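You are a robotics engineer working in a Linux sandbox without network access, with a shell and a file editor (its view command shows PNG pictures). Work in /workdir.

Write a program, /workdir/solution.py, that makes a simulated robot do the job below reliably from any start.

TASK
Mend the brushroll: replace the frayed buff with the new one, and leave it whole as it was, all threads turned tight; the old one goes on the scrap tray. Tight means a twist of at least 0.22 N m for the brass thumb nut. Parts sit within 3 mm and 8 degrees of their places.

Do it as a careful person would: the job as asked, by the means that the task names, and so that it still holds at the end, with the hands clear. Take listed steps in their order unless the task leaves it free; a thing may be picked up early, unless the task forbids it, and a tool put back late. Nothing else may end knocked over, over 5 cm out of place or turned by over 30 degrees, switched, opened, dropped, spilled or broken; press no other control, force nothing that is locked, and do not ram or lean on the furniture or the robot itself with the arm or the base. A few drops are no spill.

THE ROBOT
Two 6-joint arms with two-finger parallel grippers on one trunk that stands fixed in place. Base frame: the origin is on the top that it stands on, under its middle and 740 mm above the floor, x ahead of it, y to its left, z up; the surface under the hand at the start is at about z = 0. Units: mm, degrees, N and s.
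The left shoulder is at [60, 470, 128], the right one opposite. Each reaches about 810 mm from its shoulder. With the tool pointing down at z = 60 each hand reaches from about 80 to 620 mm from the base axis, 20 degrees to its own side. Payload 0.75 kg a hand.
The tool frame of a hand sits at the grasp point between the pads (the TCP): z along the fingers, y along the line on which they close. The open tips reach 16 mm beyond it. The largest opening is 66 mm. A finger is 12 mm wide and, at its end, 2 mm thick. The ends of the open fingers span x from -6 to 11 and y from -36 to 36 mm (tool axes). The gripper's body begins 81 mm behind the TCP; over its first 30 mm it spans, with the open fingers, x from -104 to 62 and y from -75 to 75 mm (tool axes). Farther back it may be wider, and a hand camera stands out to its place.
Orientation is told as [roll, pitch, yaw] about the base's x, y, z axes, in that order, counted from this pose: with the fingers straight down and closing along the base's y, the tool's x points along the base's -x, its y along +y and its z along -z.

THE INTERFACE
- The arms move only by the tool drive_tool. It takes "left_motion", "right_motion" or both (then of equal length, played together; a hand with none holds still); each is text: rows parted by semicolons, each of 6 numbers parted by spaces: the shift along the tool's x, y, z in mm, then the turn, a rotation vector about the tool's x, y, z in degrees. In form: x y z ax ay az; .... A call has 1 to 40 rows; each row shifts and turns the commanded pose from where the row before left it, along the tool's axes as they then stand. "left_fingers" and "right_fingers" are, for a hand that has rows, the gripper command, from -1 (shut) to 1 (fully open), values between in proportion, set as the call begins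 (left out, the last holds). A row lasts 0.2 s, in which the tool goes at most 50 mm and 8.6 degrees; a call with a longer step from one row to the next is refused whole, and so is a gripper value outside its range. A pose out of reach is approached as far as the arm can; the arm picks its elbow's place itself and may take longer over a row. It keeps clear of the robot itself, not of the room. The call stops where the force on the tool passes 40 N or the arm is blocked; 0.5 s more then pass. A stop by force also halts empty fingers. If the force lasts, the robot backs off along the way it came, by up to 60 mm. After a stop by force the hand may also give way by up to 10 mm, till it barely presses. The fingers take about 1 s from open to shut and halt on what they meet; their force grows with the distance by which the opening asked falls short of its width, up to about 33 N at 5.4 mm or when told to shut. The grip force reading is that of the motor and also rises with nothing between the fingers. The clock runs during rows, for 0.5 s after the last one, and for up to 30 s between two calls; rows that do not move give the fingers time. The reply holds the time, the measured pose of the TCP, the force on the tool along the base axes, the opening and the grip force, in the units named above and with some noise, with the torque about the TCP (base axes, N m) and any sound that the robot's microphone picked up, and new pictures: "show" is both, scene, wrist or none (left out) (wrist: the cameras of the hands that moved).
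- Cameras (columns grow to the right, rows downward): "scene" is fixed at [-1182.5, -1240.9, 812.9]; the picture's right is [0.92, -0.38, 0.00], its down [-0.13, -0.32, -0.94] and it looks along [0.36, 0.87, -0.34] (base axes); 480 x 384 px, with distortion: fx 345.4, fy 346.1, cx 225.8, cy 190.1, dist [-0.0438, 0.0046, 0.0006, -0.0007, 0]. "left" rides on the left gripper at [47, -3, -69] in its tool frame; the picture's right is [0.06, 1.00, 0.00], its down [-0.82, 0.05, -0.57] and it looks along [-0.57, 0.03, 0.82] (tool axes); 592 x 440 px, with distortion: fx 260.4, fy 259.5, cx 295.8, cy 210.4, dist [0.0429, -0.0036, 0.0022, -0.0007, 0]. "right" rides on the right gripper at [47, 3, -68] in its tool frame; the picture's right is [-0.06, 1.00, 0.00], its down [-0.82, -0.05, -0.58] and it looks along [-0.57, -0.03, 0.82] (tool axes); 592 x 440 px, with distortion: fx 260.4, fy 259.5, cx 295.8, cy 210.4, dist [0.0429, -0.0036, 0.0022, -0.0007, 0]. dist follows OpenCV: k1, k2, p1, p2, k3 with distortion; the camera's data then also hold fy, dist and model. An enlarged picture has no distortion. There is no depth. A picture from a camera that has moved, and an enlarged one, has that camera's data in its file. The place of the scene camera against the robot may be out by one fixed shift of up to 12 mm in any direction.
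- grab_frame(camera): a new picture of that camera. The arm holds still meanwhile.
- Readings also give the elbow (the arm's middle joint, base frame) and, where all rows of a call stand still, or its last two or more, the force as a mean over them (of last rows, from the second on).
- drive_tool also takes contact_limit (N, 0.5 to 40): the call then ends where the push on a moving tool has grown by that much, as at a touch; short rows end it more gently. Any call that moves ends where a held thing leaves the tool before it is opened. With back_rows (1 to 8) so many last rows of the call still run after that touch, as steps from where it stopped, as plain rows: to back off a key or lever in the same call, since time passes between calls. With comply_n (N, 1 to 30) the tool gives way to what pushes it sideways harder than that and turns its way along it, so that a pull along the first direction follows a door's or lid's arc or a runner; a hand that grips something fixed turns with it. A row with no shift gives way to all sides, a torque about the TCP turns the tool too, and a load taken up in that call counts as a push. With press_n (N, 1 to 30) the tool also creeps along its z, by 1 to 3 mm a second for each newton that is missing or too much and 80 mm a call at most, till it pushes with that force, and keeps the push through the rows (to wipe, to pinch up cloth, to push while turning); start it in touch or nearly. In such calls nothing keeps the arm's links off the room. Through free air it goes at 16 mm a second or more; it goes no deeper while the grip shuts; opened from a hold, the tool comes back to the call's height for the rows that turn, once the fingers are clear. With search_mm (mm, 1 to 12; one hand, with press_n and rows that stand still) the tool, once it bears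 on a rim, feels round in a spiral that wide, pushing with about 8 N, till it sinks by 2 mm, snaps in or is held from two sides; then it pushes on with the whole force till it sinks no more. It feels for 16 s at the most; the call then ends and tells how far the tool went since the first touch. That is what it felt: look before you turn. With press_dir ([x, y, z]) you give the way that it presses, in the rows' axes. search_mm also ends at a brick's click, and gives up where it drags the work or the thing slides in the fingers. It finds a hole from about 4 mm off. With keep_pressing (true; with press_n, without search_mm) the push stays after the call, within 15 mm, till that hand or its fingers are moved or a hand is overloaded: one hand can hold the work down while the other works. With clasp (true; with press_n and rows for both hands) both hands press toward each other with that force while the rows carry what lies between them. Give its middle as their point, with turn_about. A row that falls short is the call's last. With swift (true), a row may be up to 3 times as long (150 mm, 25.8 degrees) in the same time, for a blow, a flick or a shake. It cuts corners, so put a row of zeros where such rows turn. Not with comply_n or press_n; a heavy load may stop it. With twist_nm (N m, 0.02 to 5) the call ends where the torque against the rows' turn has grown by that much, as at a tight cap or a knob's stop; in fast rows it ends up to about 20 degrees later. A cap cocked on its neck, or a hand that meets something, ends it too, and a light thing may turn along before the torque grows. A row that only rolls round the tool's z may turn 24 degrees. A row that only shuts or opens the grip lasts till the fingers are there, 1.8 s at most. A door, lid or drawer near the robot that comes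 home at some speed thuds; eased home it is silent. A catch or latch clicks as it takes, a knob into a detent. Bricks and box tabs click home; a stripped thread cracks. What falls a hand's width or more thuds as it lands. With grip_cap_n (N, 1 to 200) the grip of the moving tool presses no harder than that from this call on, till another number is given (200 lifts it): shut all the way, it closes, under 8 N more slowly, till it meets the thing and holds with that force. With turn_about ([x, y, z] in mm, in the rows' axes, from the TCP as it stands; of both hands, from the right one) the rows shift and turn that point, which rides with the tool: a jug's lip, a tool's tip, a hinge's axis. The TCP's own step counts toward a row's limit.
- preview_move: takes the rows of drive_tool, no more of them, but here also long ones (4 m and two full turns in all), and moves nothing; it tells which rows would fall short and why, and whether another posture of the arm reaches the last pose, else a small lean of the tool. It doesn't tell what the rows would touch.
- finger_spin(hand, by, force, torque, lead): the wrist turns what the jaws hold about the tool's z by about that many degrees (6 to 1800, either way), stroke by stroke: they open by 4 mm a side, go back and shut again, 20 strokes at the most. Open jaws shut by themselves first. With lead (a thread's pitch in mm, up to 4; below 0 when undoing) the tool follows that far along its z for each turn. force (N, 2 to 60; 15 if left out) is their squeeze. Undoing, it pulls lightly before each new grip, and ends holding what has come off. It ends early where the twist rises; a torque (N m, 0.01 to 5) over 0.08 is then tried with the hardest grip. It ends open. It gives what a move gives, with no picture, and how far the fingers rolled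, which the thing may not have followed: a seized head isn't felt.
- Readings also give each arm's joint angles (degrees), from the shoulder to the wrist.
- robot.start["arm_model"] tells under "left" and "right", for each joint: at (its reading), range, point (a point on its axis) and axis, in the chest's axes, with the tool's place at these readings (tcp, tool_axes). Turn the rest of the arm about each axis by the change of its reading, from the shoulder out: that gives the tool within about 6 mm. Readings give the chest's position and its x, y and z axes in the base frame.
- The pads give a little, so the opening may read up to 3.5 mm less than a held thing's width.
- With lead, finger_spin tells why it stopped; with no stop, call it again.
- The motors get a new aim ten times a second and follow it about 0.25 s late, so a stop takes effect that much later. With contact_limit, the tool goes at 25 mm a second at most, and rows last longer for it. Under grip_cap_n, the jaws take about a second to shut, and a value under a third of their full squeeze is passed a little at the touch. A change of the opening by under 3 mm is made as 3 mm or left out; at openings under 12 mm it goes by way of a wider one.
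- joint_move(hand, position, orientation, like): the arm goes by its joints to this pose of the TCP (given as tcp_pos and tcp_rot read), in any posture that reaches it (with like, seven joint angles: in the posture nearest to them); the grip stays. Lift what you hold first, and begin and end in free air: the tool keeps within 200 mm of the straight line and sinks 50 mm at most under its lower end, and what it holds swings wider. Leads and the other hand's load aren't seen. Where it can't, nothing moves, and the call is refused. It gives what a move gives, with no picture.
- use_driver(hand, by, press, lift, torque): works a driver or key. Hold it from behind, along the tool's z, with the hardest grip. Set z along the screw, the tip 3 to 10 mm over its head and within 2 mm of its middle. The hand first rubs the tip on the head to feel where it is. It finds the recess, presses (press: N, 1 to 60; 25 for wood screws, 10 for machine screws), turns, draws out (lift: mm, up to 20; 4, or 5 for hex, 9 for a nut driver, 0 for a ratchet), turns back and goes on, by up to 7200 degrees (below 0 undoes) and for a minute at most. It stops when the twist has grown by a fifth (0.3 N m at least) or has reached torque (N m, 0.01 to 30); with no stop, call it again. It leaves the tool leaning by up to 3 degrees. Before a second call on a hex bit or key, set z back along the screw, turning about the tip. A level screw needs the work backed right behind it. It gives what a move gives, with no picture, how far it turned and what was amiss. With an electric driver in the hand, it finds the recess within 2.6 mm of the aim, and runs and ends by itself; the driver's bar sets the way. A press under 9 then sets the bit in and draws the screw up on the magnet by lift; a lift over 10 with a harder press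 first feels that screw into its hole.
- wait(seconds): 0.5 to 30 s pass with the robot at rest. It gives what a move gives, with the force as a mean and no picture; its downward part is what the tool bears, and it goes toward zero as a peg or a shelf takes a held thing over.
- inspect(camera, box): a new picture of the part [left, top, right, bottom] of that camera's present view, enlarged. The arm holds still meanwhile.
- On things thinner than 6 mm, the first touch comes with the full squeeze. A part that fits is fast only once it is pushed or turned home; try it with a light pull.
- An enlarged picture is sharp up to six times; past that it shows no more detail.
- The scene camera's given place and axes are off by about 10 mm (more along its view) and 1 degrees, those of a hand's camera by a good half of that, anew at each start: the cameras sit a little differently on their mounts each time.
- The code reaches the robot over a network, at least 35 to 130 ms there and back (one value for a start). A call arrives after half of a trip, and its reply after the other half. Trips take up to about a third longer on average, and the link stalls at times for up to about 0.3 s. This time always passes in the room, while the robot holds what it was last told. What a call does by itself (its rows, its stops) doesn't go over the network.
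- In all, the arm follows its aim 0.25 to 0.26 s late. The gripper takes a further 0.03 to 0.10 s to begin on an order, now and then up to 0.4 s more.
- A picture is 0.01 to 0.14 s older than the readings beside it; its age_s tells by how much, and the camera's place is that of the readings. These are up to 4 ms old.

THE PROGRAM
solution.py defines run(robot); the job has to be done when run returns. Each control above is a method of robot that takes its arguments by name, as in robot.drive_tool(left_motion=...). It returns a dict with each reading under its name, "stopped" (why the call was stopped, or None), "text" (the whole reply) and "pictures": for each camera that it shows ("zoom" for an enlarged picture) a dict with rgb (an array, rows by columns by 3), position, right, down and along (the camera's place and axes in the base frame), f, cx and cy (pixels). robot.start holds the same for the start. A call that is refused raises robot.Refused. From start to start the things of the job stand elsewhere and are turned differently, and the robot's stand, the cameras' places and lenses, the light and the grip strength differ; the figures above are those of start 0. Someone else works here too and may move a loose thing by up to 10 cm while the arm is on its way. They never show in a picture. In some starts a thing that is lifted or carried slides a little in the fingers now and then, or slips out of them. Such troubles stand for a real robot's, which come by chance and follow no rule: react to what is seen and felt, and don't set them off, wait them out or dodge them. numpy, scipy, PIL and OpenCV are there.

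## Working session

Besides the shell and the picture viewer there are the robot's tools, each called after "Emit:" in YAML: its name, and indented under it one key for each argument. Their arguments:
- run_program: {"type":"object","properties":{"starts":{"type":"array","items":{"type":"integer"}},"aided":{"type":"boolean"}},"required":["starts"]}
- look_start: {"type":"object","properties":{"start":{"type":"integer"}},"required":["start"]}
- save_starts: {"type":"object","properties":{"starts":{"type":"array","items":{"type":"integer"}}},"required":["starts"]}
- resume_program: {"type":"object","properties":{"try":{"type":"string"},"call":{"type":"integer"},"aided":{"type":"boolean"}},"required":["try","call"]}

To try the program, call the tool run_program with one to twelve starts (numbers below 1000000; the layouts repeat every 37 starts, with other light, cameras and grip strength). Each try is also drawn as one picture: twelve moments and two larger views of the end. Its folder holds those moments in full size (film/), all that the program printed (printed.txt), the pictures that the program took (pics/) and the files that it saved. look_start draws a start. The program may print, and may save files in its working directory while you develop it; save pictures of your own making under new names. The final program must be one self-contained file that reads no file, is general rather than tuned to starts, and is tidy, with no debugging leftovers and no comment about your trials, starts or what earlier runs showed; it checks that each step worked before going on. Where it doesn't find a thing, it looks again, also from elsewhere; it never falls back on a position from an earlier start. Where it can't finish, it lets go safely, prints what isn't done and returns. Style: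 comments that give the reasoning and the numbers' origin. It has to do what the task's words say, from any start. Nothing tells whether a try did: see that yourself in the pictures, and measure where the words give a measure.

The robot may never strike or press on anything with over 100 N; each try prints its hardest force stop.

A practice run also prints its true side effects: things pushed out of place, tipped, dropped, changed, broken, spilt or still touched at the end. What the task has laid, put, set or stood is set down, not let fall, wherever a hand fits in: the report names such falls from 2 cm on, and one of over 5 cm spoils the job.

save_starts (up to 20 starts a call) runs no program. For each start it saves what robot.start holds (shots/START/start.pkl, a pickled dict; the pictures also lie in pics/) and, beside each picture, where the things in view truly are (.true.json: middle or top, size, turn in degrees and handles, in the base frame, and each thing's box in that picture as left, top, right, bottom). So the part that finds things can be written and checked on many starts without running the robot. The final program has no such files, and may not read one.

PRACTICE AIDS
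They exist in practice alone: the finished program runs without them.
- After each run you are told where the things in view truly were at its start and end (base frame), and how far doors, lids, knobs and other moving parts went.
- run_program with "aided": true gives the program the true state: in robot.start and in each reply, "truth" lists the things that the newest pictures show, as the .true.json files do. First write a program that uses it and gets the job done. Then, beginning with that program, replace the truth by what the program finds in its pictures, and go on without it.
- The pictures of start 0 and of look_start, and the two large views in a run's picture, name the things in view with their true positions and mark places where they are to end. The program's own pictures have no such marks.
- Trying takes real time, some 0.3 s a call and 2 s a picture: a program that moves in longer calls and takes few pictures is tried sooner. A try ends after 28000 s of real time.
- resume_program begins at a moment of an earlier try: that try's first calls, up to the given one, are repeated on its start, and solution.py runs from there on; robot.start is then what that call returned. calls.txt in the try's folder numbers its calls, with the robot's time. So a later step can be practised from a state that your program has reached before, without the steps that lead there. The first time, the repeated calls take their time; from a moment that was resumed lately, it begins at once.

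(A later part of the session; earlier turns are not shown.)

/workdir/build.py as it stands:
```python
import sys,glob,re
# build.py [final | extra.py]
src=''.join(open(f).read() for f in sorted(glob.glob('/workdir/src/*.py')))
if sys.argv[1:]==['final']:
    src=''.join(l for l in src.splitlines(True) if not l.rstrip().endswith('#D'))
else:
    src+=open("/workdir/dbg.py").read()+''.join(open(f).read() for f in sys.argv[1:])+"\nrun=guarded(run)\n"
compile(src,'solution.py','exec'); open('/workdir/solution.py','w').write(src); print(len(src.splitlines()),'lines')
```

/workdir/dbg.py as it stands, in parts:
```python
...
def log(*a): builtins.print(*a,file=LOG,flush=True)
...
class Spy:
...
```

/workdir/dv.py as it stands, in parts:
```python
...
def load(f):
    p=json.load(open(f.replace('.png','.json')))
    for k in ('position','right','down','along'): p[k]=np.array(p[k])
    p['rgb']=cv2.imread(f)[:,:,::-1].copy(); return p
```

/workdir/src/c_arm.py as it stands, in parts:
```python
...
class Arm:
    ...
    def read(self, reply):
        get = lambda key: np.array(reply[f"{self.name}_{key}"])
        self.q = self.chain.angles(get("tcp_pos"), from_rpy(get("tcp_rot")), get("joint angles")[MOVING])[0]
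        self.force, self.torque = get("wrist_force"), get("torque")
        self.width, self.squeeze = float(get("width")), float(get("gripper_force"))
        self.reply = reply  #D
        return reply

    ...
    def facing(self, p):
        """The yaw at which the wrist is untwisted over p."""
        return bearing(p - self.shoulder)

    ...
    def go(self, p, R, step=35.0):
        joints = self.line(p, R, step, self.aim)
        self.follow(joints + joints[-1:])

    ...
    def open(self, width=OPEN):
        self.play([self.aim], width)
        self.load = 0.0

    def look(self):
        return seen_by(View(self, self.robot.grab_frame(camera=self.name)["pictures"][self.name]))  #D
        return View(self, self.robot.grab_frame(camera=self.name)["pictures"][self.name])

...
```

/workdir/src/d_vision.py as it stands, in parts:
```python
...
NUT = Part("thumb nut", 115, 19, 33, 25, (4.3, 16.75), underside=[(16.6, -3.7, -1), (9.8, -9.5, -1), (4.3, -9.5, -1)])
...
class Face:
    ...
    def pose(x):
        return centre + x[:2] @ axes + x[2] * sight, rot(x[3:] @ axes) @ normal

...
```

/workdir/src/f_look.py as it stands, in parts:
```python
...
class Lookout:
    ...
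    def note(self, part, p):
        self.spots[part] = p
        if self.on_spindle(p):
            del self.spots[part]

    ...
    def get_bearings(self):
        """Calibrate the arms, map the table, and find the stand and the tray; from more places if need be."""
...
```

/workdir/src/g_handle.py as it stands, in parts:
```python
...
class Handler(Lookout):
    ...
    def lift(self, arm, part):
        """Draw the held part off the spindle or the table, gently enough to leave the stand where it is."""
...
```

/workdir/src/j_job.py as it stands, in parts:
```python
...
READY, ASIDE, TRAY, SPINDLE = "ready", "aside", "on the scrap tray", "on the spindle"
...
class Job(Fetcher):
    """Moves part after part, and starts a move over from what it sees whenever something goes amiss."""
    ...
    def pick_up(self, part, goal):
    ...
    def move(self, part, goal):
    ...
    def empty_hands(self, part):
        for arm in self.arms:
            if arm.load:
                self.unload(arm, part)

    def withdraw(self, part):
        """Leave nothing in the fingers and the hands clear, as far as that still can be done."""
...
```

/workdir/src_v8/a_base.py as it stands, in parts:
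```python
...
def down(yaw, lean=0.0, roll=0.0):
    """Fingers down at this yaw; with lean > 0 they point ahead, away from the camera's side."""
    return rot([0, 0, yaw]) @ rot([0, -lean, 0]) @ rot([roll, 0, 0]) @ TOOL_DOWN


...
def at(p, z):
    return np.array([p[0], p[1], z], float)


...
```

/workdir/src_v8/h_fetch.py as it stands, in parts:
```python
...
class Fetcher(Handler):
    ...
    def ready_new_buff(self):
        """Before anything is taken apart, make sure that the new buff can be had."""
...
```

```bash
cd /workdir && cat > e31.py <<'E'
def run(robot):
    robot=Spy(robot); j=Job(robot); j.get_bearings(); j.ready_new_buff()
    T=lambda:robot.last.get('brass thumb nut')
    try:
        j.move(NUT,ASIDE)
        for lean,z in ((40,120),(0,182),(-40,90)):
            for _ in range(4):
                try: a=j.pick_up(NUT,ASIDE); j.lift(a,NUT); break
                except Mishap as m: print('M',m); j.empty_hands(NUT)
            p=at(a.pose()[0],z)
            with suppress(Mishap): a.go(p,down(a.facing(p)+80*a.side,lean))
            a.open(); j.note(NUT,at(p,19)); a.read(robot.wait(seconds=3)); a.look(); log('DROPPED',T()); print('dropped',T(),end=' ')
            j.move(NUT,READY); log('READY',T()); print('-> ready',T(),int(a.reply['clock']))
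        j.move(NUT,SPINDLE); print('on',T())
    except Trouble as t: print('TROUBLE',t,T())
    j.withdraw(NUT)
E
python build.py e31.py; rm -rf runs/051_start294/pics runs/051_start289/pics
```

```text
1650 lines
```

Emit:
run_program:
  starts: [1,3,4,5,6,7,8,10]
  aided: true

```text
start 1: the program ran to its end; ended at 665 s after 364 calls; force stops 0; side effects: none; picture: runs/052_start1/film.png
truly, at the start (base frame, mm): brushroll stand middle [234.0, -7.0, 65.0], turned -106.0 degrees; black bristle ring middle [234.0, -7.0, 40.0], turned -106.0 degrees; black bristle ring middle [234.0, -7.0, 58.0], turned -106.0 degrees; buff middle [295.0, 172.0, 9.0], turned -69.0 degrees; tan bristle ring middle [234.0, -7.0, 94.0], turned -106.0 degrees; clamping flange middle [234.0, -7.0, 109.0], turned -106.0 degrees; brass thumb nut middle [234.0, -7.0, 124.0], turned -106.0 degrees; frayed buff middle [234.0, -7.0, 76.0], turned -106.0 degrees; scrap tray middle [278.0, -200.0, 12.0], turned -36.0 degrees; brushroll leaflet middle [553.0, 175.0, 133.0], turned -93.0 degrees; gift box leaflet middle [556.0, -318.0, 133.0], turned 89.0 degrees; shortbread middle [356.0, -470.0, 10.0], turned -6.0 degrees; moose cut-out middle [229.0, 410.0, 41.0], turned -91.0 degrees; forest cut-out middle [400.0, 430.0, 58.0], turned -91.0 degrees; fir cut-out middle [315.0, 461.0, 59.0], turned -91.0 degrees
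truly, at the end (base frame, mm): brushroll stand middle [234.0, -7.0, 65.0], turned -106.0 degrees; black bristle ring middle [234.0, -7.0, 40.0], turned -106.0 degrees; black bristle ring middle [234.0, -7.0, 58.0], turned -106.0 degrees; buff middle [295.0, 172.0, 9.0], turned -69.0 degrees; tan bristle ring middle [234.0, -7.0, 94.0], turned -107.0 degrees; clamping flange middle [234.0, -7.0, 109.0], turned -107.0 degrees; brass thumb nut middle [234.0, -7.0, 124.0], turned -51.0 degrees; frayed buff middle [234.0, -7.0, 76.0], turned -106.0 degrees; scrap tray middle [282.0, -202.0, 12.0], turned -35.0 degrees; moose cut-out middle [229.0, 410.0, 41.0], turned -91.0 degrees; fir cut-out middle [315.0, 461.0, 59.0], turned -91.0 degrees; forest cut-out middle [400.0, 430.0, 58.0], turned -91.0 degrees; shortbread middle [356.0, -470.0, 10.0], turned -6.0 degrees; slotted scene base middle [288.0, 632.0, 15.0], turned -91.0 degrees; gift box leaflet middle [556.0, -318.0, 133.0], turned 89.0 degrees; brushroll leaflet middle [553.0, 175.0, 133.0], turned -93.0 degrees
dropped ([216.0, -156.0, 10.0], -34.0, 180) -> ready ([135.0, -140.0, 10.0], 128.0, 0) 427
dropped ([135.0, -143.0, 10.0], 42.0, 0) -> ready ([135.0, -143.0, 10.0], 42.0, 0) 459
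dropped ([118.0, -142.0, 10.0], -19.0, 0) -> ready ([118.0, -142.0, 10.0], -19.0, 0) 487
Looking again: the thumb nut does not go on the stud.
The thumb nut was tightened to 0.44 N m.
on ([234.0, -7.0, 124.0], -51.0, 0)

start 3: the program ran to its end; ended at 657 s after 368 calls; force stops 0; side effects: none; picture: runs/052_start3/film.png
truly, at the start (base frame, mm): brushroll stand middle [171.0, -43.0, 65.0], turned -70.0 degrees; black bristle ring middle [171.0, -43.0, 40.0], turned -70.0 degrees; black bristle ring middle [171.0, -43.0, 58.0], turned -70.0 degrees; buff middle [218.0, 105.0, 9.0], turned -52.0 degrees; tan bristle ring middle [171.0, -43.0, 94.0], turned -70.0 degrees; clamping flange middle [171.0, -43.0, 109.0], turned -70.0 degrees; brass thumb nut middle [171.0, -43.0, 124.0], turned -70.0 degrees; frayed buff middle [171.0, -43.0, 76.0], turned -70.0 degrees; scrap tray middle [207.0, -242.0, 12.0], turned 60.0 degrees; forest cut-out middle [402.0, 423.0, 58.0], turned -93.0 degrees; fir cut-out middle [319.0, 457.0, 59.0], turned -93.0 degrees; flameless candle middle [425.0, 592.0, 23.0], turned -93.0 degrees; forest scene leaflet middle [580.0, 614.0, 133.0], turned -93.0 degrees; moose cut-out middle [231.0, 408.0, 41.0], turned -93.0 degrees; shortbread middle [332.0, -475.0, 10.0], turned -8.0 degrees; slotted scene base middle [297.0, 628.0, 15.0], turned -93.0 degrees
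truly, at the end (base frame, mm): brushroll stand middle [171.0, -43.0, 65.0], turned -70.0 degrees; black bristle ring middle [171.0, -43.0, 40.0], turned -70.0 degrees; black bristle ring middle [171.0, -43.0, 58.0], turned -70.0 degrees; buff middle [218.0, 105.0, 9.0], turned -52.0 degrees; tan bristle ring middle [171.0, -43.0, 94.0], turned -70.0 degrees; clamping flange middle [171.0, -43.0, 109.0], turned -70.0 degrees; brass thumb nut middle [171.0, -43.0, 124.0], turned -22.0 degrees; frayed buff middle [171.0, -43.0, 76.0], turned -70.0 degrees; scrap tray middle [207.0, -242.0, 12.0], turned 60.0 degrees; moose cut-out middle [231.0, 408.0, 41.0], turned -93.0 degrees; fir cut-out middle [319.0, 457.0, 59.0], turned -93.0 degrees; shortbread middle [332.0, -475.0, 10.0], turned -8.0 degrees; forest cut-out middle [402.0, 423.0, 58.0], turned -93.0 degrees; gift box leaflet middle [535.0, -330.0, 133.0], turned 87.0 degrees; slotted scene base middle [297.0, 628.0, 15.0], turned -93.0 degrees
truly, parts that move: green gift box right front ear turns from 90 (shut) to 0 (open) degrees: -0 at the start, -0 to -0 on the way, -0 at the end
Looking again: the thumb nut sits badly in the hand.
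Looking again: the thumb nut sits badly in the hand.
dropped ([329.0, -133.0, 10.0], -163.0, 0) -> ready ([329.0, -133.0, 10.0], -163.0, 0) 342
dropped ([328.0, -140.0, 10.0], 110.0, 0) -> ready ([328.0, -140.0, 10.0], 110.0, 0) 372
dropped ([312.0, -129.0, 10.0], 13.0, 0) -> ready ([312.0, -129.0, 10.0], 13.0, 0) 402
Looking again: the thumb nut has been moved.
The thumb nut was tightened to 0.43 N m.
on ([171.0, -43.0, 124.0], -22.0, 0)

start 4: the program ran to its end; ended at 517 s after 287 calls; force stops 0; side effects: none; picture: runs/052_start4/film.png
truly, at the start (base frame, mm): brushroll stand middle [193.0, -90.0, 65.0], turned -89.0 degrees; black bristle ring middle [193.0, -90.0, 40.0], turned -89.0 degrees; black bristle ring middle [193.0, -90.0, 58.0], turned -89.0 degrees; buff middle [159.0, 35.0, 9.0], turned -81.0 degrees; tan bristle ring middle [193.0, -90.0, 94.0], turned -89.0 degrees; clamping flange middle [193.0, -90.0, 109.0], turned -89.0 degrees; brass thumb nut middle [193.0, -90.0, 124.0], turned -89.0 degrees; frayed buff middle [193.0, -90.0, 76.0], turned -89.0 degrees; scrap tray middle [367.0, -98.0, 12.0], turned -93.0 degrees; fir cut-out middle [259.0, 457.0, 59.0], turned -87.0 degrees; forest cut-out middle [346.0, 432.0, 58.0], turned -87.0 degrees; shortbread middle [371.0, -468.0, 10.0], turned -2.0 degrees; flameless candle middle [351.0, 603.0, 23.0], turned -87.0 degrees; forest scene leaflet middle [503.0, 641.0, 133.0], turned -87.0 degrees; slotted scene base middle [220.0, 625.0, 15.0], turned -87.0 degrees; gift box leaflet middle [558.0, -302.0, 133.0], turned 93.0 degrees
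truly, at the end (base frame, mm): brushroll stand middle [193.0, -90.0, 65.0], turned -89.0 degrees; black bristle ring middle [193.0, -90.0, 40.0], turned -89.0 degrees; black bristle ring middle [193.0, -90.0, 58.0], turned -89.0 degrees; buff middle [159.0, 35.0, 9.0], turned -81.0 degrees; tan bristle ring middle [193.0, -90.0, 94.0], turned -89.0 degrees; clamping flange middle [193.0, -90.0, 109.0], turned -89.0 degrees; brass thumb nut middle [193.0, -90.0, 124.0], turned -27.0 degrees; frayed buff middle [193.0, -90.0, 76.0], turned -89.0 degrees; scrap tray middle [367.0, -98.0, 12.0], turned -93.0 degrees; forest cut-out middle [346.0, 432.0, 58.0], turned -87.0 degrees; shortbread middle [371.0, -468.0, 10.0], turned -2.0 degrees; slotted scene base middle [220.0, 625.0, 15.0], turned -87.0 degrees; gift box leaflet middle [558.0, -302.0, 133.0], turned 93.0 degrees; brushroll leaflet middle [543.0, 200.0, 133.0], turned -83.0 degrees; forest scene leaflet middle [503.0, 641.0, 133.0], turned -87.0 degrees
dropped ([201.0, -269.0, 10.0], -136.0, 0) -> ready ([201.0, -269.0, 10.0], -136.0, 0) 275
dropped ([200.0, -276.0, 10.0], 137.0, 0) -> ready ([200.0, -276.0, 10.0], 137.0, 0) 303
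dropped ([182.0, -273.0, 10.0], -17.0, 0) -> ready ([182.0, -273.0, 10.0], -17.0, 0) 334
Looking again: the hand felt its load go.
The thumb nut was tightened to 0.42 N m.
on ([193.0, -90.0, 124.0], -27.0, 0)

start 5: the program ran to its end; ended at 980 s after 523 calls; force stops 0; side effects: none; picture: runs/052_start5/film.png
truly, at the start (base frame, mm): brushroll stand middle [155.0, 127.0, 65.0], turned -108.0 degrees; buff middle [248.0, 161.0, 9.0], turned -61.0 degrees; scrap tray middle [230.0, -74.0, 12.0], turned 136.0 degrees; fir cut-out middle [290.0, 471.0, 59.0], turned -86.0 degrees; moose cut-out middle [209.0, 412.0, 41.0], turned -86.0 degrees; forest cut-out middle [377.0, 447.0, 58.0], turned -86.0 degrees; shortbread middle [414.0, -453.0, 10.0], turned -1.0 degrees; slotted scene base middle [248.0, 638.0, 15.0], turned -86.0 degrees; flameless candle middle [380.0, 617.0, 23.0], turned -86.0 degrees; forest scene leaflet middle [531.0, 658.0, 133.0], turned -86.0 degrees; brushroll leaflet middle [541.0, 206.0, 133.0], turned -91.0 degrees; gift box leaflet middle [599.0, -284.0, 133.0], turned 94.0 degrees
truly, at the end (base frame, mm): brushroll stand middle [154.0, 127.0, 65.0], turned -109.0 degrees; black bristle ring middle [154.0, 127.0, 40.0], turned -109.0 degrees; black bristle ring middle [154.0, 127.0, 58.0], turned -109.0 degrees; buff middle [248.0, 161.0, 9.0], turned -61.0 degrees; tan bristle ring middle [154.0, 127.0, 94.0], turned -109.0 degrees; clamping flange middle [154.0, 127.0, 109.0], turned -109.0 degrees; brass thumb nut middle [154.0, 127.0, 124.0], turned -14.0 degrees; frayed buff middle [154.0, 127.0, 76.0], turned -109.0 degrees; scrap tray middle [230.0, -74.0, 12.0], turned 136.0 degrees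; moose cut-out middle [209.0, 412.0, 41.0], turned -86.0 degrees; fir cut-out middle [290.0, 471.0, 59.0], turned -86.0 degrees; forest cut-out middle [377.0, 447.0, 58.0], turned -86.0 degrees; shortbread middle [414.0, -453.0, 10.0], turned -1.0 degrees; slotted scene base middle [248.0, 638.0, 15.0], turned -86.0 degrees; flameless candle middle [380.0, 617.0, 23.0], turned -86.0 degrees; brushroll leaflet middle [541.0, 206.0, 133.0], turned -91.0 degrees
dropped ([307.0, 45.0, 109.0], -2.0, 40) -> ready ([311.0, 88.0, 10.0], -7.0, 0) 511
dropped ([311.0, 87.0, 10.0], 63.0, 0) -> ready ([311.0, 87.0, 10.0], 63.0, 0) 539
dropped ([305.0, 81.0, 76.0], 136.0, 40) -> ready ([311.0, 88.0, 10.0], 26.0, 0) 809
The thumb nut was tightened to 0.51 N m.
on ([154.0, 127.0, 124.0], -14.0, 0)

start 6: the program ran to its end; ended at 1043 s after 531 calls; force stops 0; side effects: none; picture: runs/052_start6/film.png
truly, at the start (base frame, mm): brushroll stand middle [296.0, 63.0, 65.0], turned -71.0 degrees; black bristle ring middle [296.0, 63.0, 40.0], turned -71.0 degrees; black bristle ring middle [296.0, 63.0, 58.0], turned -71.0 degrees; buff middle [382.0, 188.0, 9.0], turned -89.0 degrees; tan bristle ring middle [296.0, 63.0, 94.0], turned -71.0 degrees; clamping flange middle [296.0, 63.0, 109.0], turned -71.0 degrees; brass thumb nut middle [296.0, 63.0, 124.0], turned -71.0 degrees; frayed buff middle [296.0, 63.0, 76.0], turned -71.0 degrees; scrap tray middle [220.0, -285.0, 12.0], turned -144.0 degrees; brushroll leaflet middle [532.0, 173.0, 133.0], turned -86.0 degrees; moose cut-out middle [202.0, 410.0, 41.0], turned -86.0 degrees; forest cut-out middle [370.0, 444.0, 58.0], turned -86.0 degrees; fir cut-out middle [284.0, 468.0, 59.0],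 turned -86.0 degrees; gift box leaflet middle [591.0, -287.0, 133.0], turned 94.0 degrees
truly, at the end (base frame, mm): brushroll stand middle [292.0, 64.0, 65.0], turned -74.0 degrees; black bristle ring middle [292.0, 64.0, 40.0], turned -74.0 degrees; black bristle ring middle [292.0, 64.0, 58.0], turned -74.0 degrees; buff middle [382.0, 188.0, 9.0], turned -89.0 degrees; tan bristle ring middle [292.0, 64.0, 94.0], turned -74.0 degrees; clamping flange middle [292.0, 64.0, 109.0], turned -74.0 degrees; brass thumb nut middle [292.0, 64.0, 124.0], turned 165.0 degrees; frayed buff middle [292.0, 64.0, 76.0], turned -74.0 degrees; scrap tray middle [220.0, -285.0, 12.0], turned -144.0 degrees; moose cut-out middle [202.0, 410.0, 41.0], turned -86.0 degrees; fir cut-out middle [284.0, 468.0, 59.0], turned -86.0 degrees; forest cut-out middle [370.0, 444.0, 58.0], turned -86.0 degrees; shortbread middle [406.0, -456.0, 10.0], turned -1.0 degrees; slotted scene base middle [242.0, 635.0, 15.0], turned -86.0 degrees; flameless candle middle [374.0, 615.0, 23.0], turned -86.0 degrees; brushroll leaflet middle [532.0, 173.0, 133.0], turned -86.0 degrees
dropped ([138.0, 226.0, 10.0], 33.0, 180) -> ready ([152.0, 178.0, 10.0], -58.0, 0) 552
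dropped ([153.0, 180.0, 167.0], 22.0, 1) -> ready ([157.0, 169.0, 10.0], -158.0, 0) 801
dropped ([140.0, 162.0, 10.0], 170.0, 0) -> ready ([140.0, 162.0, 10.0], 170.0, 0) 830
Looking again: the hand felt its load go.
The thumb nut was tightened to 0.41 N m.
on ([292.0, 64.0, 124.0], 165.0, 0)

start 7: the program ran to its end; ended at 750 s after 409 calls; force stops 0; side effects: none; picture: runs/052_start7/film.png
truly, at the start (base frame, mm): brushroll stand middle [298.0, -69.0, 65.0], turned -46.0 degrees; black bristle ring middle [298.0, -69.0, 40.0], turned -46.0 degrees; black bristle ring middle [298.0, -69.0, 58.0], turned -46.0 degrees; buff middle [360.0, 33.0, 9.0], turned -75.0 degrees; tan bristle ring middle [298.0, -69.0, 94.0], turned -46.0 degrees; clamping flange middle [298.0, -69.0, 109.0], turned -46.0 degrees; brass thumb nut middle [298.0, -69.0, 124.0], turned -46.0 degrees; frayed buff middle [298.0, -69.0, 76.0], turned -46.0 degrees; scrap tray middle [76.0, -182.0, 12.0], turned 148.0 degrees; gift box leaflet middle [534.0, -435.0, 133.0], turned 85.0 degrees; brushroll leaflet middle [539.0, 49.0, 133.0], turned -97.0 degrees; shortbread middle [324.0, -571.0, 10.0], turned -10.0 degrees; moose cut-out middle [265.0, 316.0, 41.0], turned -95.0 degrees; forest cut-out middle [436.0, 322.0, 58.0], turned -95.0 degrees; fir cut-out middle [355.0, 360.0, 59.0], turned -95.0 degrees
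truly, at the end (base frame, mm): brushroll stand middle [298.0, -69.0, 65.0], turned -47.0 degrees; black bristle ring middle [298.0, -69.0, 40.0], turned -47.0 degrees; black bristle ring middle [298.0, -69.0, 58.0], turned -47.0 degrees; buff middle [360.0, 33.0, 9.0], turned -75.0 degrees; tan bristle ring middle [298.0, -69.0, 94.0], turned -47.0 degrees; clamping flange middle [298.0, -69.0, 109.0], turned -47.0 degrees; brass thumb nut middle [298.0, -69.0, 124.0], turned 129.0 degrees; frayed buff middle [298.0, -69.0, 76.0], turned -47.0 degrees; scrap tray middle [76.0, -182.0, 12.0], turned 148.0 degrees; fir cut-out middle [355.0, 360.0, 59.0], turned -95.0 degrees; forest cut-out middle [436.0, 322.0, 58.0], turned -95.0 degrees; slotted scene base middle [341.0, 532.0, 15.0], turned -95.0 degrees; shortbread middle [324.0, -571.0, 10.0], turned -10.0 degrees; gift box leaflet middle [534.0, -435.0, 133.0], turned 85.0 degrees
truly, parts that move: green gift box right front ear turns from 90 (shut) to 0 (open) degrees: -0 at the start, -0 to -0 on the way, -0 at the end
dropped ([278.0, -235.0, 10.0], -141.0, 180) -> ready ([251.0, -231.0, 10.0], -57.0, 0) 509
dropped ([250.0, -235.0, 10.0], -129.0, 0) -> ready ([250.0, -235.0, 10.0], -129.0, 0) 542
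dropped ([225.0, -229.0, 10.0], 145.0, 0) -> ready ([225.0, -229.0, 10.0], 145.0, 0) 570
The thumb nut was tightened to 0.47 N m.
on ([298.0, -69.0, 124.0], 129.0, 0)

start 8: the program ran to its end; ended at 757 s after 406 calls; force stops 0; side effects: none; picture: runs/052_start8/film.png
truly, at the start (base frame, mm): brushroll stand middle [261.0, 62.0, 65.0], turned -11.0 degrees; black bristle ring middle [261.0, 62.0, 40.0], turned -11.0 degrees; black bristle ring middle [261.0, 62.0, 58.0], turned -11.0 degrees; buff middle [170.0, 107.0, 9.0], turned -38.0 degrees; tan bristle ring middle [261.0, 62.0, 94.0], turned -11.0 degrees; clamping flange middle [261.0, 62.0, 109.0], turned -11.0 degrees; brass thumb nut middle [261.0, 62.0, 124.0], turned -11.0 degrees; frayed buff middle [261.0, 62.0, 76.0], turned -11.0 degrees; scrap tray middle [242.0, -286.0, 12.0], turned -176.0 degrees; brushroll leaflet middle [522.0, 124.0, 133.0], turned -88.0 degrees; moose cut-out middle [230.0, 405.0, 41.0], turned -92.0 degrees; gift box leaflet middle [543.0, -330.0, 133.0], turned 88.0 degrees; forest cut-out middle [401.0, 421.0, 58.0], turned -92.0 degrees; fir cut-out middle [317.0, 454.0, 59.0], turned -92.0 degrees; shortbread middle [341.0, -477.0, 10.0], turned -7.0 degrees; green gift box right front ear middle [684.0, -105.0, 2.0], turned to -0.0 degrees (shut 90.0, open 0.0)
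truly, at the end (base frame, mm): brushroll stand middle [261.0, 62.0, 65.0], turned -11.0 degrees; black bristle ring middle [261.0, 62.0, 40.0], turned -11.0 degrees; black bristle ring middle [261.0, 62.0, 58.0], turned -11.0 degrees; buff middle [170.0, 107.0, 9.0], turned -38.0 degrees; tan bristle ring middle [261.0, 62.0, 94.0], turned -11.0 degrees; clamping flange middle [261.0, 61.0, 109.0], turned -11.0 degrees; brass thumb nut middle [261.0, 62.0, 124.0], turned -111.0 degrees; frayed buff middle [261.0, 62.0, 76.0], turned -11.0 degrees; scrap tray middle [242.0, -286.0, 12.0], turned -176.0 degrees; moose cut-out middle [230.0, 405.0, 41.0], turned -92.0 degrees; fir cut-out middle [317.0, 454.0, 59.0], turned -92.0 degrees; forest cut-out middle [401.0, 421.0, 58.0], turned -92.0 degrees; shortbread middle [341.0, -477.0, 10.0], turned -7.0 degrees; slotted scene base middle [293.0, 625.0, 15.0], turned -92.0 degrees; gift box leaflet middle [543.0, -330.0, 133.0], turned 88.0 degrees; flameless candle middle [422.0, 590.0, 23.0], turned -92.0 degrees
truly, parts that move: green gift box right front ear turns from 90 (shut) to 0 (open) degrees: -0 at the start, -0 to -0 on the way, -0 at the end
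dropped ([197.0, 204.0, 10.0], 174.0, 0) -> ready ([197.0, 204.0, 10.0], 174.0, 0) 267
dropped ([197.0, 207.0, 10.0], -95.0, 0) -> ready ([197.0, 207.0, 10.0], -95.0, 0) 296
dropped ([192.0, 204.0, 82.0], -12.0, 40) -> ready ([222.0, 218.0, 10.0], -114.0, 0) 578
Looking again: the thumb nut does not go on the stud.
The thumb nut was tightened to 0.45 N m.
on ([261.0, 62.0, 124.0], -111.0, 0)

start 10: the program ran to its end; ended at 1610 s after 794 calls; force stops 2, the hardest at 48 N; side effects: none; picture: runs/052_start10/film.png
truly, at the start (base frame, mm): brushroll stand middle [213.0, 170.0, 65.0], turned -162.0 degrees; buff middle [350.0, 143.0, 9.0], turned -110.0 degrees; tan bristle ring middle [213.0, 170.0, 94.0], turned -162.0 degrees; scrap tray middle [202.0, -94.0, 12.0], turned 54.0 degrees; fir cut-out middle [340.0, 455.0, 59.0], turned -96.0 degrees; forest cut-out middle [421.0, 415.0, 58.0], turned -96.0 degrees; shortbread middle [294.0, -476.0, 10.0], turned -11.0 degrees; flameless candle middle [455.0, 582.0, 23.0], turned -96.0 degrees; gift box leaflet middle [506.0, -344.0, 133.0], turned 84.0 degrees; slotted scene base middle [330.0, 627.0, 15.0], turned -96.0 degrees; forest scene leaflet middle [612.0, 595.0, 133.0], turned -96.0 degrees; brushroll leaflet middle [523.0, 107.0, 133.0], turned -97.0 degrees
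truly, at the end (base frame, mm): brushroll stand middle [213.0, 170.0, 65.0], turned -162.0 degrees; black bristle ring middle [213.0, 170.0, 40.0], turned -161.0 degrees; black bristle ring middle [213.0, 170.0, 58.0], turned -161.0 degrees; buff middle [350.0, 123.0, 9.0], turned -115.0 degrees; tan bristle ring middle [213.0, 170.0, 94.0], turned -161.0 degrees; clamping flange middle [213.0, 170.0, 109.0], turned -162.0 degrees; brass thumb nut middle [319.0, 79.0, 17.0], turned 58.0 degrees; frayed buff middle [213.0, 170.0, 76.0], turned -161.0 degrees; scrap tray middle [202.0, -94.0, 12.0], turned 54.0 degrees; fir cut-out middle [340.0, 455.0, 59.0], turned -96.0 degrees; shortbread middle [294.0, -476.0, 10.0], turned -11.0 degrees; forest cut-out middle [421.0, 415.0, 58.0], turned -96.0 degrees; gift box leaflet middle [506.0, -344.0, 133.0], turned 84.0 degrees; slotted scene base middle [330.0, 627.0, 15.0], turned -96.0 degrees; flameless candle middle [455.0, 582.0, 23.0], turned -96.0 degrees; brushroll leaflet middle [523.0, 107.0, 133.0], turned -97.0 degrees
dropped ([335.0, 104.0, 16.0], -125.0, 90) Looking again: the hand met something beside the thumb nut.
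Looking again: the hand met something beside the thumb nut.
Looking again: the hand met something beside the thumb nut.
Looking again: the hand met something beside the thumb nut.
Looking again: the hand met something beside the thumb nut.
Looking again: the hand met something beside the thumb nut.
Looking again: the hand met something beside the thumb nut.
Looking again: the hand met something beside the thumb nut.
Looking again: the hand met something beside the thumb nut.
Looking again: the hand met something beside the thumb nut.
Looking again: the hand met something beside the thumb nut.
Looking again: the hand met something beside the thumb nut.
Looking again: the hand met something beside the thumb nut.
Looking again: the hand met something beside the thumb nut.
Looking again: the hand met something beside the thumb nut.
Looking again: the hand met something beside the thumb nut.
Looking again: the hand met something beside the thumb nut.
Looking again: the hand met something beside the thumb nut.
Looking again: the left arm was stopped on its way.
Looking again: the left arm was stopped on its way.
TROUBLE the thumb nut could not be put ready ([319.0, 79.0, 17.0], 58.0, 90)
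```

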